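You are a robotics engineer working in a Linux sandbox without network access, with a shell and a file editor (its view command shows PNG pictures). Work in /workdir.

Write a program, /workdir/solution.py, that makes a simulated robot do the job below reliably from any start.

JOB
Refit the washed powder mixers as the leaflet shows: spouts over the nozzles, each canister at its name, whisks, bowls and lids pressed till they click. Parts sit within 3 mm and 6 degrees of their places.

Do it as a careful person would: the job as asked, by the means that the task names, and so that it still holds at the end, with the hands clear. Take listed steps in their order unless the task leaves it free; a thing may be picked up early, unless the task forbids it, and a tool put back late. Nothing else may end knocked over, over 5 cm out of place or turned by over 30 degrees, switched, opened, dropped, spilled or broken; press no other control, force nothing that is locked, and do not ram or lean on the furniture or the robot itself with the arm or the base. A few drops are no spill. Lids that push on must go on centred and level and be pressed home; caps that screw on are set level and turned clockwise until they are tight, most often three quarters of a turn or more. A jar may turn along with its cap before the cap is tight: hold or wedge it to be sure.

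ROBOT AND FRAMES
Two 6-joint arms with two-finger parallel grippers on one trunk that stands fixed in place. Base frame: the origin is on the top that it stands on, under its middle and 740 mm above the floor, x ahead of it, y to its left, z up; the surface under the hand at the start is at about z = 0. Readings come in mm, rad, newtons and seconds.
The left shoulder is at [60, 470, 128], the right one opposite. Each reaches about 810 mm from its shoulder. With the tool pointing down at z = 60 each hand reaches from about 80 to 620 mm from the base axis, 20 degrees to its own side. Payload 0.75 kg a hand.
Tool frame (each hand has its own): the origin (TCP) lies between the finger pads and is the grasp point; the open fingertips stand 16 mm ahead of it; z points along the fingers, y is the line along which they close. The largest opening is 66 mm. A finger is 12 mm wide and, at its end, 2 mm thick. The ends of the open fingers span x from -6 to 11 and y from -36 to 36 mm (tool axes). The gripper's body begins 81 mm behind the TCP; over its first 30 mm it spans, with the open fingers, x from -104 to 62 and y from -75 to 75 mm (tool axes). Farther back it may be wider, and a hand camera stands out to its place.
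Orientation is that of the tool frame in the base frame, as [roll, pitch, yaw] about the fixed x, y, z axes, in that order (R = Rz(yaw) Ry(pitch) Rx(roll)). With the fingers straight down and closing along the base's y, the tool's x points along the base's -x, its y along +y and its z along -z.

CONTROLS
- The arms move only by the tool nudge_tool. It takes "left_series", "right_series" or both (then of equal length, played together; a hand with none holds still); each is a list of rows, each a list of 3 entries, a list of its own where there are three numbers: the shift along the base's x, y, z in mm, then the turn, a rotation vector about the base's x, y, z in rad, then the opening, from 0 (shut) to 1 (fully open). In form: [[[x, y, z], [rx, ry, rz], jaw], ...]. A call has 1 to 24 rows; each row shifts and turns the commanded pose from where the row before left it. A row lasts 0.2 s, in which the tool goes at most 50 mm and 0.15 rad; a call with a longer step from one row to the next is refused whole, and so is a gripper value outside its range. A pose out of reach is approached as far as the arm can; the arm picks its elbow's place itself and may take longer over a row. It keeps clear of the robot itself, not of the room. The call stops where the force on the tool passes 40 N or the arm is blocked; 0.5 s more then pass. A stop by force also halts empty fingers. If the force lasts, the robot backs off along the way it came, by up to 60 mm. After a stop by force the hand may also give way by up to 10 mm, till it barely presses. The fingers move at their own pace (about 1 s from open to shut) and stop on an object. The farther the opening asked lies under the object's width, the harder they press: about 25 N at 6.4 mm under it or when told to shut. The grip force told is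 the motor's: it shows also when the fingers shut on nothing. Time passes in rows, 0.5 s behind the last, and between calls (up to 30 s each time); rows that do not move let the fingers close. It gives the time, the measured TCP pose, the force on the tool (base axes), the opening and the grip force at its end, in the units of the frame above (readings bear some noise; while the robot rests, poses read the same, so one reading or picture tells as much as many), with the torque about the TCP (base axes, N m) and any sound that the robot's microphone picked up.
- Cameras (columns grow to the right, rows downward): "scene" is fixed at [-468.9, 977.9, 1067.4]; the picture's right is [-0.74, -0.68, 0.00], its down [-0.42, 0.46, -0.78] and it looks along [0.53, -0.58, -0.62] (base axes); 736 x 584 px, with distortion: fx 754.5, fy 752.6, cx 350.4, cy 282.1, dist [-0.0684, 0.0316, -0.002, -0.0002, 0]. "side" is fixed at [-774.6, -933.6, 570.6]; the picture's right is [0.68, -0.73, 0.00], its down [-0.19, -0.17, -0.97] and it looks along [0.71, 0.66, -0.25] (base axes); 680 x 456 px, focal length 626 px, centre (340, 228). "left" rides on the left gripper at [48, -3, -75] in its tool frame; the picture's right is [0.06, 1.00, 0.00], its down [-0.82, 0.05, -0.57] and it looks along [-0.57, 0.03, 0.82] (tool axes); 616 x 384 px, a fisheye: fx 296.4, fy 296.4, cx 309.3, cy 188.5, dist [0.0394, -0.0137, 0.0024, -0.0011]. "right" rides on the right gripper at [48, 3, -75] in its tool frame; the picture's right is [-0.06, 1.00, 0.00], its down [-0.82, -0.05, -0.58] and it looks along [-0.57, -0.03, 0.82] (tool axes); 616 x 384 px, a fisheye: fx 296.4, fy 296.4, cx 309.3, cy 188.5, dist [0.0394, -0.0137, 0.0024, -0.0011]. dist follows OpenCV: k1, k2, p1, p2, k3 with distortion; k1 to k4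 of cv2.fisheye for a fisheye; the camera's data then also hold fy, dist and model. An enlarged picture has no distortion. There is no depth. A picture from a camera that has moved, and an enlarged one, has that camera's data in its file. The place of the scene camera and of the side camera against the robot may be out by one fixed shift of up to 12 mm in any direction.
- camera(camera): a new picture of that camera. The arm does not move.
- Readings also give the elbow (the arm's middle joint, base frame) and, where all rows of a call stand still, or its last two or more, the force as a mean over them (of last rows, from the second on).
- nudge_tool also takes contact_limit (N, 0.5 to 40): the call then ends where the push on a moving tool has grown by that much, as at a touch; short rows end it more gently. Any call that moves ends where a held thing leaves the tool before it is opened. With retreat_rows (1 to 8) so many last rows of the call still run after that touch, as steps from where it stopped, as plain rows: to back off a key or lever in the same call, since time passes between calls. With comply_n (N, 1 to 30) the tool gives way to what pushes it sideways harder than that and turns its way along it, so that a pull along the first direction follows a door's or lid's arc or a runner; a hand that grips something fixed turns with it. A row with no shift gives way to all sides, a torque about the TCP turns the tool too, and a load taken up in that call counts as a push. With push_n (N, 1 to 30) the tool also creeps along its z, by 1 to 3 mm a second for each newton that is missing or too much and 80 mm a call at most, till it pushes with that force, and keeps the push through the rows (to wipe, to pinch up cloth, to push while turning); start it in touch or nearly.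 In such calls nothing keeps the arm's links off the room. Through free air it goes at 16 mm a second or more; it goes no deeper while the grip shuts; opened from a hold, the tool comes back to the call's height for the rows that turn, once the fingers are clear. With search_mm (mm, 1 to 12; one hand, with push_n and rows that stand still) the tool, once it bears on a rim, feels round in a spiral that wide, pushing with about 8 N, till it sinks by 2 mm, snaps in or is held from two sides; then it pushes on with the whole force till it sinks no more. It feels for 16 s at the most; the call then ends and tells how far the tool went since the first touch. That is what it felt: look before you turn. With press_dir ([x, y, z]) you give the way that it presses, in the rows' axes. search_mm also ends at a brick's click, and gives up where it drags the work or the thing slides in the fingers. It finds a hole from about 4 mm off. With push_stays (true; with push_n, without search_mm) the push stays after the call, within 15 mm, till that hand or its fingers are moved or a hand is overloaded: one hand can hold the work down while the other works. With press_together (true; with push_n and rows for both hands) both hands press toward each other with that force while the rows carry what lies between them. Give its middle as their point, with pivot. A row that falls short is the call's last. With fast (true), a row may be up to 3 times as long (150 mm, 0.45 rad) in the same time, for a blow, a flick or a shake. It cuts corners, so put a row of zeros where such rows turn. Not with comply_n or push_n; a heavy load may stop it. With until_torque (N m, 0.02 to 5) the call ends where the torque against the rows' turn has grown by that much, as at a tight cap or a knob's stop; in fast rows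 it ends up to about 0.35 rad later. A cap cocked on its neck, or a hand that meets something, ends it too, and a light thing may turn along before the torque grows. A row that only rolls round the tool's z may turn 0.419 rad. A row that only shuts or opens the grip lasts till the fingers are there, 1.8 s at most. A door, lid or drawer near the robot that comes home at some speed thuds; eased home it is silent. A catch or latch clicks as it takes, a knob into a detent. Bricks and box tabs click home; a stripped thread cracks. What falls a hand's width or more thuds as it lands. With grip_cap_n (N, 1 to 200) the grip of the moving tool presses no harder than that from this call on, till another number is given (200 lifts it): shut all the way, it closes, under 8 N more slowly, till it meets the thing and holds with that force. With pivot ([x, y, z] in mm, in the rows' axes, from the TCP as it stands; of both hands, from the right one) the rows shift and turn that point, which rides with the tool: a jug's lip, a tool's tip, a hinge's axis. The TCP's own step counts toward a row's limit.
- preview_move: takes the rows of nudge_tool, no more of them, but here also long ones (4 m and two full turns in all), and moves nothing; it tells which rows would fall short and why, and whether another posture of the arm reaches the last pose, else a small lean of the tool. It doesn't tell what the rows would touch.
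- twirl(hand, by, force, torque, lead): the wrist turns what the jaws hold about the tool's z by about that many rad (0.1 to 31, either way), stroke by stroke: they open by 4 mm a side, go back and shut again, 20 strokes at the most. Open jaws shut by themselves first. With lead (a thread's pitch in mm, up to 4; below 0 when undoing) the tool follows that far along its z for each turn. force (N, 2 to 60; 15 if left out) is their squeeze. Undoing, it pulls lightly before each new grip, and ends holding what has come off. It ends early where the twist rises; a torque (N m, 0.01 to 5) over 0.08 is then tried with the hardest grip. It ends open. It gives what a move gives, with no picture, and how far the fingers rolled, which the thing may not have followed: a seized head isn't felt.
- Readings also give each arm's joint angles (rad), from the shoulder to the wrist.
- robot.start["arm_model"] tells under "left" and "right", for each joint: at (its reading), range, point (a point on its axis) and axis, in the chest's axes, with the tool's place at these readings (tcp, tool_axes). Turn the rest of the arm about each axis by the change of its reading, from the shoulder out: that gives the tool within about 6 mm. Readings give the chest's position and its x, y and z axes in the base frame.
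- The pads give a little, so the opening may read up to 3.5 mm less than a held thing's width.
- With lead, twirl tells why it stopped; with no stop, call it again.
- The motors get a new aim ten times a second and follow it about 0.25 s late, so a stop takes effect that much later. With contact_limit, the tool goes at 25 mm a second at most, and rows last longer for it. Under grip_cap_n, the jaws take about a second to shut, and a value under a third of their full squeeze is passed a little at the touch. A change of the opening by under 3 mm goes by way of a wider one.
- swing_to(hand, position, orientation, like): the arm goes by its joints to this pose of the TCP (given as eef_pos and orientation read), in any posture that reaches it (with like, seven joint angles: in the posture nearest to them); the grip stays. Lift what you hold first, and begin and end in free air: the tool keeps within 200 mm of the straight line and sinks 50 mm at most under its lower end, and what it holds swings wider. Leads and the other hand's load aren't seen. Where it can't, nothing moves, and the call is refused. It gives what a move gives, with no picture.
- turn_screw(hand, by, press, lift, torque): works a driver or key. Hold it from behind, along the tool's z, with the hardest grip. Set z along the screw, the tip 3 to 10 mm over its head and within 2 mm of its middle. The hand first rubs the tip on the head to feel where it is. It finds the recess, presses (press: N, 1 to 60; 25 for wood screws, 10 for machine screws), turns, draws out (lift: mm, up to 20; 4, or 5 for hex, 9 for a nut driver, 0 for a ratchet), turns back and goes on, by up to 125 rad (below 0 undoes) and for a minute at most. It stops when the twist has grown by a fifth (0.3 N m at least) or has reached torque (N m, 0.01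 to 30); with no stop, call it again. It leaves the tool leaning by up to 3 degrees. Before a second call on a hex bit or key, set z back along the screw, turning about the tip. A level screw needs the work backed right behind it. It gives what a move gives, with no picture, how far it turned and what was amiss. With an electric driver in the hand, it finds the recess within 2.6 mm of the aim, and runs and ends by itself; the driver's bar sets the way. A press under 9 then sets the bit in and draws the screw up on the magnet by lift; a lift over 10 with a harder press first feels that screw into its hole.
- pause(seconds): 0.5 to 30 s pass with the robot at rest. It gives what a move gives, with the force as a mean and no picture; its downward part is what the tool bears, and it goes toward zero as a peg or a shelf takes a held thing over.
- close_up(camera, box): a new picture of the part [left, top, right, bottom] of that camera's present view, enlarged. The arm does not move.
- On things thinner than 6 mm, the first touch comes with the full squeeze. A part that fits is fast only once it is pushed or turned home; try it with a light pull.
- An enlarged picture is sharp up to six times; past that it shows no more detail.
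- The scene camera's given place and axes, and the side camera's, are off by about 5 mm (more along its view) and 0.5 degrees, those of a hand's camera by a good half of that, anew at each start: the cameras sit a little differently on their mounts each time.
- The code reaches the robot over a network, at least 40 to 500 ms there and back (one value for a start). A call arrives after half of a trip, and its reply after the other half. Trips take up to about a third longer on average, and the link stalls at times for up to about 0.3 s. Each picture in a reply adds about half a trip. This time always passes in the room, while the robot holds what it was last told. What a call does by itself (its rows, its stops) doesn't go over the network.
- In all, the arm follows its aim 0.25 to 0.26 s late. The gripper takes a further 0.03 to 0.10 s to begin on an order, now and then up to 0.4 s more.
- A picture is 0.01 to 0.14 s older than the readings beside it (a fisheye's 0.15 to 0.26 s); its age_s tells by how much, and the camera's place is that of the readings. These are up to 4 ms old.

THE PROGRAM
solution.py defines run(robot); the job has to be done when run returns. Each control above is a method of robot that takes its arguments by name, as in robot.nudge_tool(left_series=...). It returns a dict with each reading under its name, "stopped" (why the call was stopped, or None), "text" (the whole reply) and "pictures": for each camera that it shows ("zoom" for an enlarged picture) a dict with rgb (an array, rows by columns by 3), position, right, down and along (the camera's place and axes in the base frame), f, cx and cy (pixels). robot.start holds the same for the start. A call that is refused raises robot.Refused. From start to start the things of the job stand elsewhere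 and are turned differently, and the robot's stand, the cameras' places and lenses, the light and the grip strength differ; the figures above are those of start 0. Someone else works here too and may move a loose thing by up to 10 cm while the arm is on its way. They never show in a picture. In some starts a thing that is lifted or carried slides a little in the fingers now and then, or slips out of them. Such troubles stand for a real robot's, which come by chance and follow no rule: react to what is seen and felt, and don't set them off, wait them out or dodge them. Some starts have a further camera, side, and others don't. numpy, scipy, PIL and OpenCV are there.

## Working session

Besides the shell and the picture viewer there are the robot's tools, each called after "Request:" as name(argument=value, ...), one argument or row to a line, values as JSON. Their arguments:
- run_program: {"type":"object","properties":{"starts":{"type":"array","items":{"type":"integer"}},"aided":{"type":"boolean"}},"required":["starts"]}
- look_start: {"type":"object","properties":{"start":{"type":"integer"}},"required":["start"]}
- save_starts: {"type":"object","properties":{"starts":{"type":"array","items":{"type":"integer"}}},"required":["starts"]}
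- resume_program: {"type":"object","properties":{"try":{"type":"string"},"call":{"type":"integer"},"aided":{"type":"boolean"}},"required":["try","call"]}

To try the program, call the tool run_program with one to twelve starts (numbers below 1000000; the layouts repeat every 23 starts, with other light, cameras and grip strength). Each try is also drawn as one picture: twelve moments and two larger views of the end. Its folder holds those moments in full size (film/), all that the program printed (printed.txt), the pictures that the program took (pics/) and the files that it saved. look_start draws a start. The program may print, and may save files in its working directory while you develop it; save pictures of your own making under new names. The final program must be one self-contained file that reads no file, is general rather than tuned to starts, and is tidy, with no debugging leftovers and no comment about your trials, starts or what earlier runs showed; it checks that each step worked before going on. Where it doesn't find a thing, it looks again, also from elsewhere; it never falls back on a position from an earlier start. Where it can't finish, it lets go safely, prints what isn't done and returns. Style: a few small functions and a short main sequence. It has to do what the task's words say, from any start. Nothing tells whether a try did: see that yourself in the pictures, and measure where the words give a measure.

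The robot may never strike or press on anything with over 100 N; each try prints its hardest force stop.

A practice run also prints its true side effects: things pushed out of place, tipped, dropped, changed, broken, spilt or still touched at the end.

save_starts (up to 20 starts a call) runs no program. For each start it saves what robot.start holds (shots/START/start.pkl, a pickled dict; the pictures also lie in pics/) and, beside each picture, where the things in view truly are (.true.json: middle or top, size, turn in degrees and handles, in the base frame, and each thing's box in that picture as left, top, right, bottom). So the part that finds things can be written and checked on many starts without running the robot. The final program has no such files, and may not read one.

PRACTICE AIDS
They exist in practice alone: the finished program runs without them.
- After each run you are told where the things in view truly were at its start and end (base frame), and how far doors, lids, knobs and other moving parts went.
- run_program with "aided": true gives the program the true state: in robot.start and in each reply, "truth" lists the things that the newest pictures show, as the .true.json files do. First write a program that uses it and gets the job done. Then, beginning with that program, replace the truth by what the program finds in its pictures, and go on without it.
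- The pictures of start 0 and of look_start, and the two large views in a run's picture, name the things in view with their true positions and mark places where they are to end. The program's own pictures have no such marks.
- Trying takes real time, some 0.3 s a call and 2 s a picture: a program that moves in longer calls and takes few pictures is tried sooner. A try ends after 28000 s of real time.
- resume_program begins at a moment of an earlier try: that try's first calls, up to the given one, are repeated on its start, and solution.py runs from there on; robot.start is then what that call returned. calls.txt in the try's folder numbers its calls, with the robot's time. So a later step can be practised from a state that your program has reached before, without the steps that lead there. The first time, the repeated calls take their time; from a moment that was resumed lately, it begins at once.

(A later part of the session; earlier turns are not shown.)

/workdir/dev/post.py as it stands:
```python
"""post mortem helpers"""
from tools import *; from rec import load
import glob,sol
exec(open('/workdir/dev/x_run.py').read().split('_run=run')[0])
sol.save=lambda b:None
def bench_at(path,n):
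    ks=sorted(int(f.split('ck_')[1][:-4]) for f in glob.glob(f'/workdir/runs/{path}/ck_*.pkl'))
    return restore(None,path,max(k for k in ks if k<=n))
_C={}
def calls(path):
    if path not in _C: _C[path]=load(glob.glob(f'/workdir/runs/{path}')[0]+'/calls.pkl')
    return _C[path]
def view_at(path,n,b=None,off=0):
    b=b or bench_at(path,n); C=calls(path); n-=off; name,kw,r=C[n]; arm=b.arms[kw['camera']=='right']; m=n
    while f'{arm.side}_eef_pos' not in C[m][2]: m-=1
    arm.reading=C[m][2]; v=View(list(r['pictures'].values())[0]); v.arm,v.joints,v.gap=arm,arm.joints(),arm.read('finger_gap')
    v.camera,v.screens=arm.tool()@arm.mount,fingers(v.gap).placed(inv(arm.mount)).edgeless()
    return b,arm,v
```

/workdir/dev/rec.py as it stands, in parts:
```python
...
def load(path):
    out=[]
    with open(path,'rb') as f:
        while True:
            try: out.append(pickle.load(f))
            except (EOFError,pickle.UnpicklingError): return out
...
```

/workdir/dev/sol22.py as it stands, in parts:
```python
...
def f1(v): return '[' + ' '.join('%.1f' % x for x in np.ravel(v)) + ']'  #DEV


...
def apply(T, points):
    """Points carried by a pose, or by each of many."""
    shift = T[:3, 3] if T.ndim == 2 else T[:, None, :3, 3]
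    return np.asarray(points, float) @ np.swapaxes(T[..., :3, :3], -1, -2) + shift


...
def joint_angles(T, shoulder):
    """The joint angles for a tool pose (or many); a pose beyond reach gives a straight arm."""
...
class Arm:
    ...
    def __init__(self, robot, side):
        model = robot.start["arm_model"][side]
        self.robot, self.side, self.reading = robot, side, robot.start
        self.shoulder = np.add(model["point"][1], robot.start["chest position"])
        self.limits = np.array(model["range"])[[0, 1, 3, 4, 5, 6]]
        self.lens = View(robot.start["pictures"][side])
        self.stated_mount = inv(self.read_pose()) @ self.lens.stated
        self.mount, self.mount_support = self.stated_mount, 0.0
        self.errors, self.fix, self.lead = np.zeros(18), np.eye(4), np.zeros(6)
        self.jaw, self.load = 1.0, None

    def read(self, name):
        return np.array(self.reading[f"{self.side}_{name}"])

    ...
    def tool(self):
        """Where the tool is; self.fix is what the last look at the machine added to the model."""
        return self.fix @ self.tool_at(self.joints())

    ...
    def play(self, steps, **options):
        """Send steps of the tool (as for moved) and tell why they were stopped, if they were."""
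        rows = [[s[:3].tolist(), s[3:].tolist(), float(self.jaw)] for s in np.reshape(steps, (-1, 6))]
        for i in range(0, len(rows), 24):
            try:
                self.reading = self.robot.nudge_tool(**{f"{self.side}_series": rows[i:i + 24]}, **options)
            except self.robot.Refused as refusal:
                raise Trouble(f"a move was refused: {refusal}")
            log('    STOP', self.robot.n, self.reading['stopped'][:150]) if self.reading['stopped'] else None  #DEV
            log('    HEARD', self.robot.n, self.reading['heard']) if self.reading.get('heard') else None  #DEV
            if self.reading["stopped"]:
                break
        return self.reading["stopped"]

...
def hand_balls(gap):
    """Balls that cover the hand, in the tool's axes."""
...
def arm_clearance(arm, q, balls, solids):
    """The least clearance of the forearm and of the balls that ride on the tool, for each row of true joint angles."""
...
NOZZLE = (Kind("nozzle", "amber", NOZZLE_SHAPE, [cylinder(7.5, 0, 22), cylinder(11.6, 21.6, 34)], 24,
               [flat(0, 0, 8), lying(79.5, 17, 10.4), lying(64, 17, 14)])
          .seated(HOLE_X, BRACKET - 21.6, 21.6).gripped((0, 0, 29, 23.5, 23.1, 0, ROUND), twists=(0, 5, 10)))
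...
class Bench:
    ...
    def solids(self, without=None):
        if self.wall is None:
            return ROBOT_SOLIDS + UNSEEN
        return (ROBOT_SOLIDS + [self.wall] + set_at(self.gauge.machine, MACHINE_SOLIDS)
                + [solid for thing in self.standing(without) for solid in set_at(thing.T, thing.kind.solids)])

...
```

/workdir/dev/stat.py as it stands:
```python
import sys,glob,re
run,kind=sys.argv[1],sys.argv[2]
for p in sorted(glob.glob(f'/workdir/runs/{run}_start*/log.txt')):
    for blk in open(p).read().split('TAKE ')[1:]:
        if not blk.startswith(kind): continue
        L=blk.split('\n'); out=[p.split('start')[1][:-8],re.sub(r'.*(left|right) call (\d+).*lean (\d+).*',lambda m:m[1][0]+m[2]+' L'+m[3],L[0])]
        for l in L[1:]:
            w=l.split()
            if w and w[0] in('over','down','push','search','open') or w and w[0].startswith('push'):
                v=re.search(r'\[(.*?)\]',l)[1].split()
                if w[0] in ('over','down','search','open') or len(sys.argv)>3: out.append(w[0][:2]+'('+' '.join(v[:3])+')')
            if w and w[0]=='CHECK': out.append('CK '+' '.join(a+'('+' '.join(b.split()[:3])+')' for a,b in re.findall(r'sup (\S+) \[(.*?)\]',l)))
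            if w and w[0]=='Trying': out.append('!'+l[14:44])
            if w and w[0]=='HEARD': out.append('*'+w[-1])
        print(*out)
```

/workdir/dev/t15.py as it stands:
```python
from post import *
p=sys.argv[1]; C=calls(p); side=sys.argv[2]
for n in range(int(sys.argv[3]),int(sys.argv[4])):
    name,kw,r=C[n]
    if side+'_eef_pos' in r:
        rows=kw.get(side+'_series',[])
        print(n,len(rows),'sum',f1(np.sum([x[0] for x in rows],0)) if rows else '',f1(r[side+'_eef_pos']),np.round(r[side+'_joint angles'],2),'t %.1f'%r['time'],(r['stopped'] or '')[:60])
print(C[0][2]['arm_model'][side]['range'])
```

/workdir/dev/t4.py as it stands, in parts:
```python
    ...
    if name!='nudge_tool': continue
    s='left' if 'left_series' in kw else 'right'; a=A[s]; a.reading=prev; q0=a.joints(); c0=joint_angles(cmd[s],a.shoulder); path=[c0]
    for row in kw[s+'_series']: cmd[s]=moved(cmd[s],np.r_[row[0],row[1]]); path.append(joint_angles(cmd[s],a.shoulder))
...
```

```bash
cd /workdir; for k in steam lid cocoa; do python3 dev/stat.py 022 $k | sed 's/ ov([^)]*)//' | cut -c1-190; done;  sed -n '/TAKE lid right/,$p' runs/022_start29/log.txt | cut -c1-130 | grep -v "push[12]" | head -64
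```

```text
24 l305 L10 do(-0.4 0.8 2.3) op(-1.0 1.3 0.5) CK 0.73(0.1 0.5 0.1) 0.72(0.5 0.5 -0.1)
24 r331 L20 do(1.0 0.9 5.0) se(0.5 -0.1 0.3) op(-0.4 -0.7 1.0) CK 0.67(-0.0 -0.6 0.0) 0.68(0.0 -0.6 0.0)
25 l282 L0 do(0.3 -0.5 2.4) op(-0.3 0.3 -0.7) CK 0.81(0.3 -0.6 0.9) 0.82(0.1 -0.6 1.0)
25 l313 L20 do(0.3 -0.2 5.0) se(-0.5 0.9 2.1) op(-0.5 1.0 0.9) CK 0.73(-0.3 0.9 0.8) 0.74(-0.5 1.1 1.0)
27 l249 L0 do(-0.1 0.0 2.2) op(0.0 1.1 0.4) CK 0.78(0.5 -0.2 0.8) 0.78(0.5 -0.2 0.8)
27 l274 L0 do(-0.5 0.6 2.5) op(-0.8 0.8 -1.4) CK 0.77(0.2 0.2 0.5) 0.77(0.3 0.1 0.5)
29 l281 L0 do(-1.2 0.2 2.3) op(-2.7 2.2 0.7) CK 0.78(-0.8 0.2 0.8) 0.78(-0.8 0.2 0.9)
29 l308 L30 !no clear way for the hand op(-2.3 2.2 -0.5)
29 l332 L10 do(-0.5 -0.5 2.3) op(-1.4 1.5 1.2) CK 0.73(-0.3 0.1 0.4) 0.72(-0.1 0.2 0.5)
31 l256 L0 do(0.1 -0.5 5.6) op(0.1 0.1 0.6) CK 0.80(0.1 -0.1 0.7) 0.80(0.1 -0.1 0.8)
31 r282 L10 do(-0.5 0.3 3.3) op(-1.9 -1.4 -0.2) CK 0.74(-0.9 -0.3 0.5) 0.75(-0.9 -0.4 0.6)
39 l360 L0 do(-0.5 -0.3 1.7) op(-1.2 0.3 0.6) CK 0.78(-0.8 -0.1 0.7) 0.78(-0.8 0.0 0.9)
39 l381 L40 !no clear way for the hand op(-0.1 0.1 0.7)
39 l401 L10 do(0.3 -0.5 6.4) se(0.2 1.0 0.8) op(-4.0 3.1 -3.8) CK 0.73(-0.3 0.6 0.3) 0.74(-0.5 0.9 0.6)
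42 l240 L0 do(0.1 0.5 2.3) op(-0.4 0.7 0.8) CK 0.78(0.1 0.5 0.7) 0.78(0.1 0.5 0.8)
42 r265 L40 !no clear way for the hand op(0.5 0.2 1.7)
42 r286 L0 do(-0.0 -1.1 2.3) op(-0.0 -1.4 0.8) CK 0.77(0.5 -1.0 0.6) 0.78(0.5 -1.0 0.6)
44 l280 L0 do(0.4 0.5 1.9) op(0.4 0.9 1.4) CK 0.77(0.0 0.6 0.7) 0.77(0.0 0.6 0.8)
44 l305 L20 do(0.6 -0.6 4.5) se(1.1 -0.5 0.3) op(0.1 1.0 0.3) CK 0.70(-0.4 0.4 0.5) 0.70(-0.5 0.4 0.6)
45 l246 L0 do(-0.1 -0.8 6.2) se(-0.1 0.1 0.8) op(-1.1 -1.0 0.6) CK 0.80(-0.1 -0.3 0.9) 0.80(-0.1 -0.4 1.0)
45 l274 L10 !stopped in row 11 (left hand): op(0.2 2.6 1.3)
45 l304 L0 do(-0.5 -0.2 2.3) op(0.3 0.2 1.8) CK 0.77(-0.4 -0.1 0.6) 0.77(-0.4 -0.1 0.7)
49 l272 L0 do(-0.8 1.1 3.6) op(-0.1 0.9 1.3) CK 0.73(0.0 0.6 0.6) 0.73(-0.0 0.6 0.7)
49 r298 L25 !no clear way for the hand op(-0.4 0.0 4.0)
49 r319 L0 do(0.3 0.7 2.9) op(0.2 0.3 0.6) CK 0.80(0.1 0.3 0.1) 0.80(-0.1 0.5 0.4)
24 l433 L50 do(-0.1 -0.4 3.9) *snap op(0.7 0.2 -0.8) CK 0.88(1.4 -0.5 -0.4) 0.88(1.5 -0.6 -0.7)
24 r463 L10 !no clear way for the hand !no clear way for the hand !no clear way for the hand !no clear way for the hand op(-0.6 -0.5 -0.2)
24 r493 L20 do(0.4 -0.2 1.7) *snap op(0.3 -0.5 0.7) CK 0.91(-0.0 0.3 -1.1) 0.91(-0.0 0.3 -1.2)
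25 l446 L20 do(0.2 0.3 4.4) *snap op(0.1 1.8 0.3) CK 0.84(0.5 1.0 0.9) 0.84(0.4 1.1 1.0)
25 r474 L40 do(0.9 0.1 1.5) *snap op(2.0 0.0 -0.8) CK 0.89(-0.1 -1.7 -0.4) 0.90(-0.1 -1.8 -0.5)
27 l402 L20 do(0.1 -0.1 1.8) *snap op(-0.7 0.3 1.8) CK 0.87(-0.9 0.8 0.6) 0.87(-1.3 0.8 1.0)
27 r428 L40 do(0.3 -0.3 1.4) *snap op(0.6 -2.0 -0.9) CK 0.85(0.2 -1.5 -0.7) 0.86(0.2 -1.7 -1.2)
29 l427 L20 do(0.8 -1.4 8.3) *snap se(2.0 -0.6 -0.6) op(2.4 -4.6 0.2) CK 0.90(0.7 0.2 -2.0) 0.88(0.7 0.3 -2.4)
29 r455 L50 do(55.5 -56.1 108.3) se(59.6 -51.1 97.8) ov(48.5 -39.5 80.8) do(44.3 -38.7 84.7) se(44.5 -33.4 75.8) ov(37.6 -34.6 74.2) do(36.9 -35.4 74.2) se(37.7 -31.8 71.3) !the lid does not
29 r564 L55 !the lid is not where it was !a move was refused: row 1 step !a move was refused: row 1 step !a move was refused: row 1 step !a move was refused: row 1 step !a move was refused: 
39 l525 L20 do(3.0 0.6 2.2) *snap op(0.9 1.4 -3.8) CK 0.92(1.3 0.7 -0.8) 0.93(1.3 0.7 -0.9)
39 r550 L40 do(-1.3 1.0 5.9) *snap se(-1.6 0.8 -1.1) op(-1.2 1.3 -0.6) CK 0.91(0.1 -0.8 -1.5) 0.92(0.1 -0.7 -1.7)
44 l450 L20 do(0.1 0.2 2.4) *snap op(-0.6 1.3 1.1) CK 0.86(0.3 1.7 0.3) 0.86(0.3 1.7 0.3)
44 r475 L40 do(1.2 -3.2 2.7) *snap op(1.5 -3.3 -2.0) CK 0.87(1.1 -0.8 -0.4) 0.87(1.5 -0.6 -2.0)
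45 l462 L20 do(0.6 0.1 2.6) *snap op(-1.2 1.4 -1.0) CK 0.84(-1.1 0.0 0.2) 0.85(-1.5 -0.0 0.5)
45 r489 L45 op(0.1 0.4 1.6)
45 r509 L40 !the lid is not in the fingers
45 r526 L40 do(-0.6 -0.9 -2.0) ov(-0.1 -0.8 7.1) do(0.1 -0.2 2.0) ov(0.5 0.1 7.7) do(0.4 -0.4 -0.4) !the lid does not go home op(-0.3 -0.3 0.4)
45 r597 L40 !stopped in row 9 (right hand):
45 r604 L40 !stopped in row 9 (right hand):
45 r611 L40 !stopped in row 9 (right hand):
45 r617 L40 !stopped in row 9 (right hand):
45 r624 L40 !stopped in row 9 (right hand):
45 r630 L40 !stopped in row 6 (right hand):
45 r639 L40 !stopped in row 10 (right hand)
45 r645 L40 !stopped in row 9 (right hand):
24 l390 L0 op(-0.7 1.6 -0.1)
24 r408 L10 do(-0.3 -0.1 0.1) op(-0.2 0.6 -0.1) CK 0.72(-0.7 0.3 -1.1) 0.59(2.3 -0.4 -5.5)
25 l391 L30 !the cocoa canister is not wher
25 l401 L40 !no clear way for the hand op(-0.8 0.1 -0.9)
25 l419 L40 do(0.1 -0.7 0.7) op(1.0 -0.2 -1.2) CK 0.76(0.2 0.1 -0.4) 0.76(0.2 0.1 -0.4)
27 l340 L40 !no clear way for the hand op(-0.2 0.3 -0.6)
27 l358 L40 !the cocoa canister did not com
27 l375 L40 do(1.1 -0.8 -0.1) op(0.3 -0.7 -0.6) CK 0.77(1.3 0.2 -1.5) 0.78(1.3 0.2 -1.5)
29 l399 L40 do(1.5 0.9 5.0) se(8.1 -1.1 -2.1) op(-0.1 -0.1 -7.7) CK 0.81(1.6 -0.5 -1.3) 0.82(1.6 -0.5 -1.3)
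39 l473 L40 !the cocoa canister is not wher
39 l481 L40 !no clear way for the hand op(0.2 0.5 -1.0)
39 l498 L40 do(1.0 0.7 1.6) op(-0.1 -0.7 -4.0) CK 0.80(0.6 0.1 -1.4) 0.80(0.6 0.1 -1.4)
44 l377 L40 !no clear way for the hand op(0.3 0.3 5.0)
44 l400 L40 !no clear way for the hand op(0.0 1.6 0.3)
44 r417 L30 do(-0.1 -0.8 0.3) op(-0.7 -3.0 -4.0) CK 0.75(0.1 -0.9 -1.6) 0.76(0.1 -0.9 -1.7)
45 l372 L30 !no clear way for the hand
45 l393 L30 !no clear way for the hand op(-0.7 0.8 -0.3)
45 r413 L30 do(-222.6 -66.6 -8.3) op(-221.8 -67.4 -26.6) CK 0.44(0.7 -0.5 0.3) 0.39(3.5 -1.7 -3.1)
TAKE lid right call 455 cost 4.1 lean 50 width 13.2 direct True
  see lid 459 sup 0.90 225 [0.3 0.2 0.2 -0.4 0.2 -0.3]
  settle 39.5,-18.3/1.6 0.3,1.2/0.3
  see lid 461 sup 0.94 169 [0.2 -0.3 0.2 0.2 -0.0 -0.1]
  settle 14.9,-15.3/0.4 0.7,0.3/0.2
  gap 12.9 27.1 [-0.8 -0.2 -0.7 -0.3 0.0 0.4]
  held 465 sup 0.90 156 [-0.1 -0.6 -2.0 0.3 0.4 0.3] 2 gap 12.9
  turn cost 0.2
  held 469 sup 0.91 155 [0.9 0.4 -0.2 0.1 0.1 -0.5] 2 gap 12.9
  mach sup 0.00 0 [0.0 0.0 0.0 0.0 0.0 0.0]
  settle 281.8,-262.7/172.4 116.9,-92.8/66.8 113.0,-91.5/65.0 108.7,-90.4/63.4 106.0,-89.5/62.4 101.8,-93.1/60.3
  held 480 sup 0.70 155 [-0.6 0.4 0.1 -0.7 -1.1 0.6] 2 gap 12.9
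  mach sup 0.56 932 [0.6 0.1 0.2 0.2 0.3 -0.1]
  settle 101.3,-98.7/61.2 96.8,-97.2/59.6 91.8,-95.0/58.2 91.3,-103.3/56.5 88.7,-103.0/55.7 83.6,-101.1/53.8
   over [57.6 -60.6 111.4 -44.9 -4.9 29.3] F [-0.8 -5.2 -1.7] gap 12.9
   down [55.5 -56.1 108.3 -45.0 -5.1 29.9] F [2.3 3.1 3.9] gap 12.9
   push [56.9 -53.8 101.4 -46.0 -4.7 30.4] F [4.6 6.8 5.0] gap 12.9
  held 494 sup 0.69 154 [-0.1 -0.2 -0.1 0.1 -0.8 -0.1] 2 gap 12.9
  mach sup 0.59 1389 [3.8 1.4 -4.6 -0.1 0.6 0.4]
   search [59.6 -51.1 97.8 -45.8 -5.2 30.7] F [0.6 -2.4 0.0] gap 12.9
  held 500 sup 0.68 154 [0.1 -0.1 -0.0 -0.4 0.1 0.1] 2 gap 12.9
  mach sup 0.58 1345 [1.4 0.6 -0.4 -0.1 0.2 0.2]
  settle 80.2,-88.1/54.8 70.8,-68.7/46.7 70.4,-67.9/46.8 69.2,-67.0/46.8 67.9,-66.3/46.8 66.2,-63.9/46.8
  held 507 sup 0.70 154 [0.1 -0.1 0.0 -0.3 0.1 0.2] 2 gap 12.9
  mach sup 0.59 1009 [1.0 0.9 2.9 -0.1 -0.6 0.3]
  settle 66.7,-72.5/47.3 65.7,-72.6/47.3 65.6,-72.4/47.3 65.0,-71.7/47.3 64.0,-71.5/47.3 62.5,-70.5/47.3
   over [48.5 -39.5 80.8 -38.4 -2.4 27.6] F [2.0 3.0 -0.7] gap 12.9
   down [44.3 -38.7 84.7 -38.4 -2.8 27.5] F [8.0 15.2 13.4] gap 12.9
   push [44.2 -38.3 83.1 -38.5 -2.7 27.5] F [7.8 14.9 13.6] gap 12.9
  held 519 sup 0.71 183 [-0.1 0.2 0.3 -0.3 0.0 -0.2] 2 gap 12.9
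  mach sup 0.54 834 [-0.6 -0.1 -0.0 -0.1 -0.1 -0.1]
    STOP 520 stopped in row 6 (right hand): it sank and bears again, or is held from two sides; the commanded pose is now the meas
   search [44.5 -33.4 75.8 -39.4 -2.2 27.9] F [0.3 2.4 0.8] gap 12.9
  held 525 sup 0.72 155 [-0.0 -0.1 0.1 0.0 0.2 -0.1] 2 gap 12.9
  mach sup 0.52 921 [-0.7 -0.5 0.3 0.1 -0.2 -0.1]
  settle 54.5,-45.7/49.4 53.9,-45.0/49.2 52.7,-48.6/48.8 50.8,-48.5/48.7 50.4,-47.6/48.6 48.9,-46.7/48.6
  held 531 sup 0.72 155 [-0.0 -0.1 -0.2 0.1 -0.0 0.1] 2 gap 12.9
  mach sup 0.52 808 [-1.3 -0.1 1.0 -0.4 -0.0 -0.3]
  settle 48.1,-53.1/48.6 48.5,-53.3/48.5 49.1,-57.8/48.1 50.6,-64.2/47.4 50.7,-64.7/47.4 51.1,-63.9/47.3
   over [37.6 -34.6 74.2 -36.8 0.5 29.7] F [1.8 3.0 0.2] gap 12.9
   down [36.9 -35.4 74.2 -36.8 0.6 29.5] F [6.9 14.5 11.1] gap 12.9
   push [36.6 -35.4 73.7 -36.9 0.7 29.5] F [8.5 15.3 12.9] gap 12.9
  held 539 sup 0.73 156 [-0.0 0.1 0.1 -0.0 0.1 -0.0] 2 gap 12.9
  mach sup 0.60 1318 [-0.1 0.1 0.1 0.2 -0.3 0.4]
   search [37.7 -31.8 71.3 -37.0 0.0 30.1] F [2.4 3.3 2.2] gap 12.9
Trying again: the lid does not go home
  stopover cost 3.0
  turn cost 0.0
  held 550 sup 1.00 13 [-0.0 -0.0 -0.0 -0.1 0.2 0.2] 2 gap 12.9
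  settle 264.8,-304.2/124.6 264.1,-304.0/124.6 267.2,-304.5/123.1 264.7,-314.6/122.2 261.6,-320.5/121.7 261.6,-323.8/121.0
   set down [77.8 248.8 326.7 -13.8 -38.2 -113.8] F [5.7 13.5 9.9] gap 12.9
   open [1.8 2.8 331.6 -33.2 -6.6 4.1] F [-0.3 -1.3 -4.6] gap 30.9
TAKE lid right call 564 cost 24.9 lean 55 width 13.2 direct False
  see lid 567 sup 0.00 0 [0.0 -0.0 -0.0 -0.0 0.0 -0.0]
Trying again: the lid is not where it was
Trying again: a move was refused: row 1 steps farther than a row can; nothing moved
Trying again: a move was refused: row 1 steps farther than a row can; nothing moved
Trying again: a move was refused: row 1 steps farther than a row can; nothing moved
Trying again: a move was refused: row 1 steps farther than a row can; nothing moved
Trying again: a move was refused: row 1 steps farther than a row can; nothing moved
Trying again: a move was refused: row 1 steps farther than a row can; nothing moved
Trying again: a move was refused: row 1 steps farther than a row can; nothing moved
Trying again: a move was refused: row 1 steps farther than a row can; nothing moved
Trying again: a move was refused: row 1 steps farther than a row can; nothing moved
```

```bash
cd /workdir; export OMP_NUM_THREADS=1 OPENBLAS_NUM_THREADS=1; cat > dev/t17.py <<'E'
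from post import *
import re
for p in sorted(glob.glob(f'/workdir/runs/{sys.argv[1]}_*')):
    C=load(p+'/calls.pkl'); last=None; cnt=0; keys=set()
    for n,(name,kw,r) in enumerate(C):
        for k in r:
            if 'out of reach' in k or (not k.startswith(('left_','right_','chest')) and k not in('stopped','text','time','pictures','heard','arm_model') and 'joints allow' not in k and name=='nudge_tool'):
                side='left' if 'left_series' in kw else 'right'
                why=re.sub(r'[\d.]+ (mm|rad)|row \d+','',str(r[k]))
                if (why!=last or n>ln+12): print(p[-2:],n,side[0],len(kw.get(side+'_series',[])),k[:10] if 'out of reach' in k else k[:60],str(r[k])[:150].replace('(1 is at the shoulder)',''),np.round(r[side+'_joint angles'],2)[[0,1,3,4,5,6]])
                last,ln=why,n
E
python3 -u dev/t17.py 022 | cut -c1-230 | head -70; cat /tmp/p1.txt /tmp/p2.txt
```

```text
24 73 l 24 left hand  row 7 (row 7: joint 5 at its end ; short by 13.0 mm and 0.0 rad) [0.39 0.66 0.62 0.44 2.19 1.08]
24 77 l 24 stops so far 1 [ 0.76  0.51  1.6  -0.88  0.65 -0.7 ]
24 77 l 24 stopped in row 19 (left hand) the arm was blocked (hand on something outside); the commanded pose is now the measured one [ 0.76  0.51  1.6  -0.88  0.65 -0.7 ]
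24 78 l 2 stops so far 1 [ 0.76  0.51  1.6  -0.88  0.65 -0.7 ]
24 110 r 6 the right tool went since the first touch [-0.8, -0.3, 0.0] [ 1.01  0.28  1.74 -0.14  0.97  0.76]
24 110 r 6 stops so far 1 [ 1.01  0.28  1.74 -0.14  0.97  0.76]
24 166 l 24 left hand  row 5 (row 5: joint 5 at its end ; short by 14.0 mm and 0.105 rad) [ 0.89  0.49  0.94 -0.14  2.19  0.38]
24 166 l 24 stops so far 1 [ 0.89  0.49  0.94 -0.14  2.19  0.38]
24 200 r 6 the right tool went since the first touch [0.0, -0.1, -3.7] [ 0.99  0.31  1.62 -0.08  1.14  1.02]
24 200 r 6 stops so far 1 [ 0.99  0.31  1.62 -0.08  1.14  1.02]
24 200 r 6 stopped in row 6 (right hand) it sank and bears again, or is held from two sides; the commanded pose is now the measured one [ 0.99  0.31  1.62 -0.08  1.14  1.02]
24 201 r 4 stops so far 1 [ 0.99  0.31  1.62 -0.08  1.14  1.02]
24 255 r 6 the right tool went since the first touch [-2.6, -4.4, -21.6] [ 1.35  0.56  1.44 -0.56  1.11  1.6 ]
24 255 r 6 stops so far 1 [ 1.35  0.56  1.44 -0.56  1.11  1.6 ]
24 255 r 6 stopped in row 6 (right hand) it sank and bears again, or is held from two sides; the commanded pose is now the measured one [ 1.35  0.56  1.44 -0.56  1.11  1.6 ]
24 257 r 4 stops so far 1 [ 1.35  0.56  1.44 -0.56  1.1   1.6 ]
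24 356 r 6 the right tool went since the first touch [-0.9, -1.2, -5.1] [ 1.03  0.11  1.79 -0.2   0.92  0.6 ]
24 356 r 6 stops so far 1 [ 1.03  0.11  1.79 -0.2   0.92  0.6 ]
24 356 r 6 stopped in row 6 (right hand) it sank and bears again, or is held from two sides; the commanded pose is now the measured one [ 1.03  0.11  1.79 -0.2   0.92  0.6 ]
24 358 r 4 stops so far 1 [ 1.03  0.11  1.79 -0.2   0.92  0.6 ]
24 482 r 12 right hand row 8 (row 8: the arm is stretched; short by 5.0 mm and 0.0 rad) [0.57 1.04 0.22 0.06 1.71 2.87]
24 482 r 12 stops so far 1 [0.57 1.04 0.22 0.06 1.71 2.87]
24 503 r 24 right hand row 23 (row 23: joint 5 at its end ; short by 8.0 mm and 0.052 rad) [ 0.74  0.46  0.27 -0.06  2.15 -0.98]
24 503 r 24 stops so far 1 [ 0.74  0.46  0.27 -0.06  2.15 -0.98]
24 504 r 23 right hand row 3 (row 3: the arm is stretched; short by 8.0 mm and 0.052 rad) [ 0.79  0.41  0.24 -0.12  2.14 -1.22]
24 504 r 23 stops so far 1 [ 0.79  0.41  0.24 -0.12  2.14 -1.22]
25 69 r 6 the right tool went since the first touch [-0.3, -0.5, -2.9] [ 1.21  0.53  1.33 -0.17  1.22  1.3 ]
25 132 l 12 left hand  row 7 (row 7: the arm would meet the robot's body; short by 4.0 mm and 0.0 rad) [ 1.39 -0.58  2.74  0.21  0.87 -0.82]
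25 171 l 6 the left tool went since the first touch [-1.0, 1.1, -4.1] [ 1.09  0.22  1.75 -0.09  1.09  1.23]
25 339 l 6 the left tool went since the first touch [-0.5, 1.5, -3.0] [ 1.23  0.36  1.42 -0.21  1.1   0.89]
25 339 l 6 stopped in row 6 (left hand) it sank and bears again, or is held from two sides; the commanded pose is now the measured one [ 1.23  0.36  1.42 -0.21  1.1   0.89]
27 45 l 24 stopped in row 20 (left hand) the held thing left the tool; the commanded pose is now the measured one [ 1.31 -0.69  1.83  0.01  1.01 -0.15]
27 97 r 6 the right tool went since the first touch [-0.5, 0.1, -2.2] [ 1.28  0.55  1.34 -0.36  1.22  1.07]
27 170 r 6 the right tool went since the first touch [0.7, -2.5, -19.7] [ 1.26  0.52  1.41 -0.04  1.19 -1.92]
27 170 r 6 stopped in row 6 (right hand) it sank and bears again, or is held from two sides; the commanded pose is now the measured one [ 1.26  0.52  1.41 -0.04  1.19 -1.92]
27 335 l 6 the left tool went since the first touch [-0.6, 1.3, -1.6] [ 0.93  0.27  1.22 -0.12  1.48  0.95]
27 365 l 12 stopped in row 12 (left hand) the held thing left the tool; the commanded pose is now the measured one [ 0.76  0.13  1.96  0.02  1.75 -0.04]
28 54 l 6 the left tool went since the first touch [-0.5, 1.1, 0.4] [ 1.13  0.44  1.49 -0.24  1.08  1.24]
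28 80 l 6 the left tool went since the first touch [0.7, 0.8, -7.2] [ 1.27  0.82  0.87 -0.4   1.32 -1.81]
28 80 l 6 stopped in row 6 (left hand) it sank and bears again, or is held from two sides; the commanded pose is now the measured one [ 1.27  0.82  0.87 -0.4   1.32 -1.81]
28 93 r 12 stopped in row 10 (right hand) the held thing left the tool; the commanded pose is now the measured one [ 1.03  0.35  1.53 -0.06  1.06  1.08]
29 71 r 6 the right tool went since the first touch [0.1, -0.8, 0.7] [ 1.13  0.6   1.22 -0.18  1.23  1.08]
29 95 l 6 the left tool went since the first touch [0.1, -0.3, -5.6] [ 1.01  0.32  1.68 -0.12  1.04  1.08]
29 95 l 6 stopped in row 6 (left hand) it sank and bears again, or is held from two sides; the commanded pose is now the measured one [ 1.01  0.32  1.68 -0.12  1.04  1.08]
29 204 l 6 the left tool went since the first touch [1.0, 2.2, -17.8] [ 0.98  0.35  1.69  0.23  1.18 -2.22]
29 204 l 6 stopped in row 6 (left hand) it sank and bears again, or is held from two sides; the commanded pose is now the measured one [ 0.98  0.35  1.69  0.23  1.18 -2.22]
29 422 l 6 the left tool went since the first touch [2.6, -2.3, -1.7] [ 1.14  0.6   0.87 -0.65  1.35 -1.94]
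29 451 l 6 the left tool went since the first touch [0.1, 1.3, -7.0] [ 0.92  0.31  1.09 -0.27  1.44 -2.22]
29 451 l 6 stopped in row 6 (left hand) it sank and bears again, or is held from two sides; the commanded pose is now the measured one [ 0.92  0.31  1.09 -0.27  1.44 -2.22]
29 467 r 24 right hand row 7 (row 7: the arm is stretched; short by 16.0 mm and 0.105 rad) [ 0.46  0.5   0.24 -0.05  1.26  0.31]
29 471 r 19 right hand row 2 (row 2: joint 6 at its end ; short by 5.0 mm and 0.035 rad) [ 1.05  0.37  0.97 -1.    1.28  3.01]
29 495 r 6 right hand row 1, 2, 3, 4, 5, 6 (row 1: joint 6 at its end ; short by 0.0 mm and 0.0 rad) [ 1.1   0.71  0.34 -0.91  1.58  2.98]
29 496 r 6 right hand row 1 (row 1: joint 6 at its end ; short by 0.0 mm and 0.0 rad) [ 1.1   0.71  0.34 -0.91  1.58  2.98]
29 501 r 24 right hand row 8 (row 8: joint 3, 6 at its end ; short by 5.0 mm and 0.052 rad) [ 1.1   0.83  0.07 -0.91  1.68  3.05]
29 520 r 6 right hand row 3, 4, 5, 6 (row 3: joint 3, 6 at its end ; short by 0.0 mm and 0.0 rad) [ 1.12  0.85  0.09 -0.87  1.7   3.06]
29 520 r 6 the right tool went since the first touch [0.9, 4.0, -7.6] [ 1.12  0.85  0.09 -0.87  1.7   3.06]
29 520 r 6 stopped in row 6 (right hand) it sank and bears again, or is held from two sides; the commanded pose is now the measured one [ 1.12  0.85  0.09 -0.87  1.7   3.06]
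29 521 r 6 right hand row 1 (row 1: joint 3, 6 at its end ; short by 0.0 mm and 0.0 rad) [ 1.12  0.88  0.07 -0.87  1.71  3.04]
29 540 r 6 right hand row 2, 3, 4, 5, 6 (row 2: joint 3, 6 at its end ; short by 0.0 mm and 0.0 rad) [ 1.11  0.85  0.09 -0.8   1.72  3.05]
29 540 r 6 the right tool went since the first touch [0.8, 2.7, -2.1] [ 1.11  0.85  0.09 -0.8   1.72  3.05]
29 541 r 6 right hand row 1 (row 1: joint 3, 6 at its end ; short by 0.0 mm and 0.0 rad) [ 1.11  0.85  0.08 -0.8   1.72  3.05]
29 565 r 24 right hand row 2 (row 2: joint 3 at its end ; short by 18.0 mm and 0.017 rad) [ 1.15  0.68  0.06 -0.79  1.86  3.01]
29 566 r 12 right hand row 1 (row 1: joint 6 at its end ; short by 4.0 mm and 0.105 rad) [ 1.15  0.67  0.07 -0.78  1.86  3.04]
29 568 r 24 right hand row 2 (row 2: joint 3, 6 at its end ; short by 20.0 mm and 0.017 rad) [ 1.15  0.68  0.06 -0.78  1.89  3.02]
31 55 l 6 the left tool went since the first touch [-0.5, 0.1, -3.9] [ 1.04  0.45  1.45 -0.08  1.16  1.1 ]
31 55 l 6 stopped in row 6 (left hand) it sank and bears again, or is held from two sides; the commanded pose is now the measured one [ 1.04  0.45  1.45 -0.08  1.16  1.1 ]
31 100 r 6 the right tool went since the first touch [-0.2, 0.1, -4.4] [ 1.07  0.47  1.44 -0.14  1.16  1.13]
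31 100 r 6 stopped in row 6 (right hand) it sank and bears again, or is held from two sides; the commanded pose is now the measured one [ 1.07  0.47  1.44 -0.14  1.16  1.13]
31 329 l 24 left hand  row 21 (row 21: joint 5 at its end ; short by 8.0 mm and 0.052 rad) [1.09 0.33 1.13 0.42 2.19 0.64]
31 354 l 16 stopped in row 10 (left hand) the held thing left the tool; the commanded pose is now the measured one [ 1.03  0.49  0.96 -0.36  1.45 -2.06]
24 521 72 4
29 end End('end of log')
29 572 69 1Traceback (most recent call last):
  File "/workdir/dev/t17.py", line 10, in <module>
    if (why!=last or n>ln+12): print(p[-2:],n,side[0],len(kw.get(side+'_series',[])),k[:10] if 'out of reach' in k else k[:60],str(r[k])[:150].replace('(1 is at the shoulder)',''),np.round(r[side+'_joint angles'],2)[[0,1,3,4,5,6]])
                               ~~~~~^^^^^^^^^^^^^^^^^^^^^^^^^^^^^^^^^^^^^^^^^^^^^^^^^^^^^^^^^^^^^^^^^^^^^^^^^^^^^^^^^^^^^^^^^^^^^^^^^^^^^^^^^^^^^^^^^^^^^^^^^^^^^^^^^^^^^^^^^^^^^^^^^^^^^^^^^^^^^^^^^^^^^^^^^^^^^^^^^^^^^^^^^^^^^^^^^^^
BrokenPipeError: [Errno 32] Broken pipe
```

```bash
cd /workdir; export OMP_NUM_THREADS=1 OPENBLAS_NUM_THREADS=1; cat > dev/t17.py <<'E'
from post import *
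import re
for p in sorted(glob.glob(f'/workdir/runs/{sys.argv[1]}_*')):
    if p.split('start')[1] in sys.argv[2:]: continue
    C=load(p+'/calls.pkl'); ln=-99
    for n,(name,kw,r) in enumerate(C):
        for k in r:
            if 'out of reach' in k:
                side=k.split()[0]
                if n>ln+6: print(p.split('start')[1],n,side[0],len(kw.get(side+'_series',[])),re.sub(r'.*?\(row|\(1 is.*?\)|short by','',str(r[k]))[:90],np.round(r[side+'_joint angles'],2)[[0,1,3,4,5,6]])
                ln=n
E
python3 -u dev/t17.py 022 24 25 27 28 29 31; ps aux | grep t16 | head -3
```

```text
39 160 r 14  7: the arm would meet the robot's body;  5.0 mm and 0.0 rad) [ 0.25 -0.59  2.83  0.93  0.7  -2.46]
42 123 l 24  23: joint 5 at its end ;  2.0 mm and 0.105 rad) [0.59 0.39 0.59 0.22 2.2  1.11]
42 201 r 24  21: joint 5 at its end ;  16.0 mm and 0.105 rad) [0.88 0.22 0.74 0.03 2.2  1.19]
42 277 r 24  22: joint 5 at its end ;  17.0 mm and 0.07 rad) [0.34 0.52 0.74 0.73 2.19 1.26]
42 332 l 24  21: joint 5 at its end ;  16.0 mm and 0.105 rad) [1.1  0.35 1.12 0.49 2.19 0.71]
42 364 l 14  7: joint 5 at its end ;  6.0 mm and 0.0 rad) [ 1.08  0.57  0.89  0.05  2.19 -0.17]
44 93 r 24  24: joint 5 at its end ;  8.0 mm and 0.105 rad) [ 1.24  0.34  0.51 -0.16  2.2   0.93]
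44 486 r 24  19: the arm is stretched;  7.0 mm and 0.105 rad) [ 1.03  0.68  0.24 -0.37  2.05 -1.61]
45 70 r 24  19: the arm is stretched;  11.0 mm and 0.035 rad) [ 1.58  0.35  0.19 -0.4   1.66  1.  ]
45 285 l 24  12: joint 5 at its end ;  22.0 mm and 0.035 rad) [ 0.68  0.38  0.54 -0.18  2.19  1.49]
45 429 r 24  24: joint 5 at its end ;  9.0 mm and 0.087 rad) [1.32 0.36 0.84 0.59 2.19 1.25]
45 461 r 14  8: joint 5 at its end ;  6.0 mm and 0.0 rad) [1.2  0.57 0.83 0.35 2.19 0.66]
45 501 r 19  4: joint 5 at its end ;  4.0 mm and 0.105 rad) [0.36 0.52 0.52 0.94 2.19 1.83]
45 537 r 23  17: the arm is stretched;  4.0 mm and 0.052 rad) [ 1.18  0.7   0.26 -0.59  1.9  -2.17]
49 208 r 24  14: joint 5 at its end ;  12.0 mm and 0.017 rad) [ 0.79  0.24  0.7  -0.07  2.2   0.64]
49 397 l 24  22: joint 5 at its end ;  8.0 mm and 0.052 rad) [1.17 0.33 1.13 0.3  2.19 0.53]
agent     5400  0.0  0.0   4320  2656 ?        S    21:14   0:00 grep t16
```

```bash
cd /workdir; export OMP_NUM_THREADS=1 OPENBLAS_NUM_THREADS=1; cat dev/show.py; python3 dev/t15.py 022_start39 right 179 192; ls runs/022_start39/film | tr '\n' ' '; python3 - <<'E'
import sys; sys.path.insert(0,'/workdir/dev')
from post import *
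p='022_start39'; b=bench_at(p,180); C=calls(p); arm=b.arms[1]
n=[t for t in b.things if t.kind is NOZZLE and t.lane is None][0]; print('nozzle',n.T[:3,3],n.T[:3,2])
for k in (184,186,187,188,189):
    arm.reading=C[k][2]; T=arm.tool(); B=hand_balls(41); P=apply(T,B[:,:3]); z=P[:,2]-B[:,3]; i=z.argmin()
    print(k,f1(T[:3,3]),np.round(T[:3,2],2),np.round(T[:3,0],2),'low',f1(z[i]),f1(B[i]),f1(arm.read('contact_force')),f1(arm_clearance(arm,joint_angles(T,arm.shoulder)[None],B,b.solids(n))))
E
rm -f pics/a.png; python3 dev/show.py 022_start39 182,185 380 2
```

```text
from tools import *; from rec import load
import glob
run=glob.glob(f'runs/{sys.argv[1]}*')[0]; C=load(run+'/calls.pkl'); ims=[]; lab=[]
for n in map(int,sys.argv[2].split(',')):
    while not C[n][2].get('pictures'): n+=1
    p=list(C[n][2]['pictures'].values())[0]; ims.append((255*(p['rgb']/255.)**.7).astype(np.uint8)); lab.append(n)
sheet(ims,'pics/a.png',cols=min(len(ims),int(sys.argv[4]) if len(sys.argv)>4 else 4),w=int(sys.argv[3]) if len(sys.argv)>3 else 380,labels=lab)
179 15 sum [-9.4 106.2 -1.9] [251.6 -199.7 244.7] [ 1.16  0.08  0.    1.49 -0.37  1.87 -1.64] t 466.3 
181 18 sum [-30.9 -124.7 -166.7] [218.8 -322.1 82.5] [ 0.32 -0.65  0.    2.78  0.76  0.72 -2.24] t 472.2 
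183 14 sum [6.4 19.5 -41.4] [225.7 -303.7 41.5] [ 0.42 -0.4   0.    2.82  1.11  0.5  -2.54] t 476.3 
184 9 sum [2.7 0.1 0.8] [227.4 -304.7 41.1] [ 0.42 -0.4   0.    2.82  1.11  0.49 -2.54] t 478.9 
186 11 sum [5.6 11.8 -15.6] [235.5 -292.8 27.9] [ 0.46 -0.28  0.    2.83  1.45  0.43 -2.86] t 482.4 
187 9 sum [-3.0 -0.4 -2.9] [235.4 -292.7 27.6] [ 0.46 -0.28  0.    2.82  1.42  0.42 -2.82] t 485.0 
188 9 sum [-3.0 0.3 -2.4] [235.1 -292.6 27.6] [ 0.46 -0.28  0.    2.82  1.42  0.43 -2.84] t 487.5 
189 8 sum [-2.5 -1.0 -3.3] [235.1 -292.7 27.9] [ 0.46 -0.28  0.    2.83  1.44  0.42 -2.86] t 489.7 stopped in row 7 (right hand): the force on the tool passed 
190 14 sum [-1.9 -13.5 50.7] [229.3 -305.9 74.1] [ 0.38 -0.55  0.    2.79  0.92  0.59 -2.33] t 493.3 
191 8 sum [-10.5 -19.7 2.8] [222.9 -324.0 81.7] [ 0.27 -0.64  0.    2.79  0.83  0.72 -2.31] t 495.8 
[[-3.05433, 3.05433], [-1.81514, 1.22173], [0.0, 0.0], [0.03491, 3.10669], [-3.05433, 3.05433], [-1.8326, 2.19911], [-3.05433, 3.05433]]
00_0s.png 01_42s.png 02_87s.png 03_144s.png 04_223s.png 05_319s.png 06_503s.png 07_701s.png 08_913s.png 09_1078s.png 10_1267s.png 11_1477s.png nozzle [ 232.5  -260.33    7.84] [ 0.22 -0.96  0.2 ]
184 [228.7 -304.4 40.8] [ 0.22  0.55 -0.81] [ 0.46 -0.79 -0.41] low [14.9] [9.0 22.1 15.9 0.0] [0.5 -1.6 0.0] [8.6]
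186 [236.5 -292.1 27.2] [ 0.24  0.57 -0.79] [ 0.47 -0.78 -0.42] low [0.9] [9.0 22.1 15.9 0.0] [-8.5 -14.6 20.2] [0.9]
187 [236.4 -292.0 26.9] [ 0.23  0.56 -0.79] [ 0.46 -0.78 -0.42] low [0.7] [9.0 22.1 15.9 0.0] [-3.3 -11.7 17.3] [0.7]
188 [236.1 -292.0 26.9] [ 0.23  0.57 -0.79] [ 0.47 -0.78 -0.42] low [0.7] [9.0 22.1 15.9 0.0] [-4.7 -11.2 19.9] [0.7]
189 [236.1 -292.0 27.2] [ 0.24  0.57 -0.79] [ 0.47 -0.78 -0.42] low [0.9] [9.0 22.1 15.9 0.0] [0.4 0.0 1.7] [0.9]
```

```bash
cd /workdir; export OMP_NUM_THREADS=1 OPENBLAS_NUM_THREADS=1; grep STOCK runs/022_start49/log.txt | grep -o "bow[^]]*]" ; sed -n '/TAKE bowl right call 197/,/TAKE bowl right call 226/p' runs/022_start49/log.txt | grep -v "settle\|push\|mach" | cut -c1-120;  grep STOCK runs/022_start39/log.txt | grep -o "bow[^]]*]" ; sed -n '/TAKE bowl right call 314/,/TAKE steam/p' runs/022_start39/log.txt | grep -v "settle\|push\|mach" | cut -c1-120; rm -f pics/a.png; python3 dev/show.py 022_start49 199,202,207,224 380 4; cat /tmp/p1.txt /tmp/p2.txt
```

```text
bow[384.6 -315.1 -0.2 22.5]
bow[350.9 -191.9 1.3 -165.6]
TAKE bowl right call 197 cost 0.0 lean 0 width 58 direct True
  see bowl 201 sup 0.74 334 [0.9 0.2 0.2 0.1 -0.7 2.1]
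  see bowl 203 sup 0.72 322 [0.4 -0.3 -0.9 0.0 -0.3 0.7]
  gap 56.1 24.2 [0.1 0.3 0.0 0.1 -0.1 -0.1]
  held 207 sup 0.67 318 [-0.2 -0.1 0.3 0.1 -0.2 -0.8] 2 gap 56.1
  turn cost 0.0
  held 210 sup 0.64 324 [0.1 -0.0 -0.1 -0.1 0.1 0.3] 2 gap 56.1
  held 215 sup 0.69 303 [-0.4 -0.2 0.3 -0.2 0.3 3.0] 2 gap 56.1
   over [1.6 1.2 15.0 0.1 -0.6 0.1] F [1.4 3.5 -0.3] gap 56.1
   down [0.2 0.6 2.6 0.2 -0.7 0.2] F [3.8 5.9 1.2] gap 56.1
    HEARD 222 snap
   open [-0.5 0.5 -1.3 0.7 -0.9 0.1] F [1.2 2.2 0.5] gap 65.9
  CHECK bowl 226 sup 0.69 [-0.4 -0.1 -0.9 -0.3 0.5 2.6] sup 0.65 [-0.7 0.5 -0.5 0.4 0.8 3.1]
TAKE bowl right call 226 cost 0.0 lean 0 width 58 direct False
bow[446.0 -267.6 -0.9 11.2]
bow[355.6 -126.4 -1.2 -75.4]
TAKE bowl right call 314 cost 0.0 lean 0 width 58 direct False
  see bowl 316 sup 0.79 322 [1.1 1.7 0.3 0.5 -1.0 0.4]
  see bowl 318 sup 0.73 322 [-0.3 0.0 0.1 -0.0 0.0 -0.1]
  gap 56.4 22.3 [0.5 -0.2 0.8 0.2 0.2 -0.2]
  held 322 sup 0.67 309 [0.5 0.2 0.4 0.2 -0.2 0.4] 2 gap 56.4
  stopover cost 0.0
  turn cost 0.0
  held 325 sup 0.65 300 [-0.1 -0.6 -1.0 -0.2 -0.3 -2.7] 2 gap 56.0
   set down [1.2 3.5 -0.6 0.6 -0.4 0.3] F [-0.3 -2.9 6.3] gap 56.0
   open [-0.2 -0.6 -0.7 0.4 -0.4 0.1] F [-0.5 -0.6 -0.1] gap 66.0
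TAKE bowl left call 331 cost 0.0 lean 0 width 58 direct True
  see bowl 334 sup 0.65 345 [0.8 -2.4 -2.6 -0.2 -0.3 -2.2]
  see bowl 336 sup 0.63 323 [0.3 -0.1 -0.5 -0.7 -0.3 -1.9]
  gap 56.0 23.1 [-1.4 -0.2 -2.2 -0.2 -0.3 0.3]
  held 341 sup 0.66 326 [0.2 -0.3 0.0 -0.8 -0.4 -1.5] 2 gap 56.0
  turn cost 0.0
  held 344 sup 0.65 328 [-0.4 0.0 0.2 0.1 0.4 -1.8] 2 gap 56.0
  held 347 sup 0.64 306 [-0.4 -0.3 0.4 -0.1 0.8 0.8] 2 gap 56.0
   over [0.4 -0.4 13.5 -0.2 -0.5 0.2] F [0.0 1.5 -2.5] gap 56.0
   down [2.6 -3.5 8.4 -0.9 -1.2 0.1] F [1.6 -0.2 12.8] gap 56.0
  held 354 sup 0.64 307 [-0.3 -0.0 0.1 -0.0 0.3 -0.9] 2 gap 56.0
    STOP 355 stopped in row 6 (left hand): it sank and bears again, or is held from two sides; the commanded pose is now
   search [-2.9 -0.2 0.6 -1.2 -1.5 -0.6] F [-1.0 1.8 -0.1] gap 56.0
    HEARD 356 snap
   open [-0.4 -2.1 -1.9 -2.0 -2.0 -0.5] F [1.5 -2.7 1.2] gap 66.0
  CHECK bowl 360 sup 0.69 [-0.4 -0.2 -0.7 -0.0 0.5 1.3] sup 0.69 [-0.5 -0.2 -0.8 -0.1 0.6 1.3]
TAKE steam trap left call 360 cost 0.0 lean 0 width 58.0 direct True
24 521 72 4
44 506 69 2
29 end End('end of log')
29 572 69 1
39 576 82 2
```

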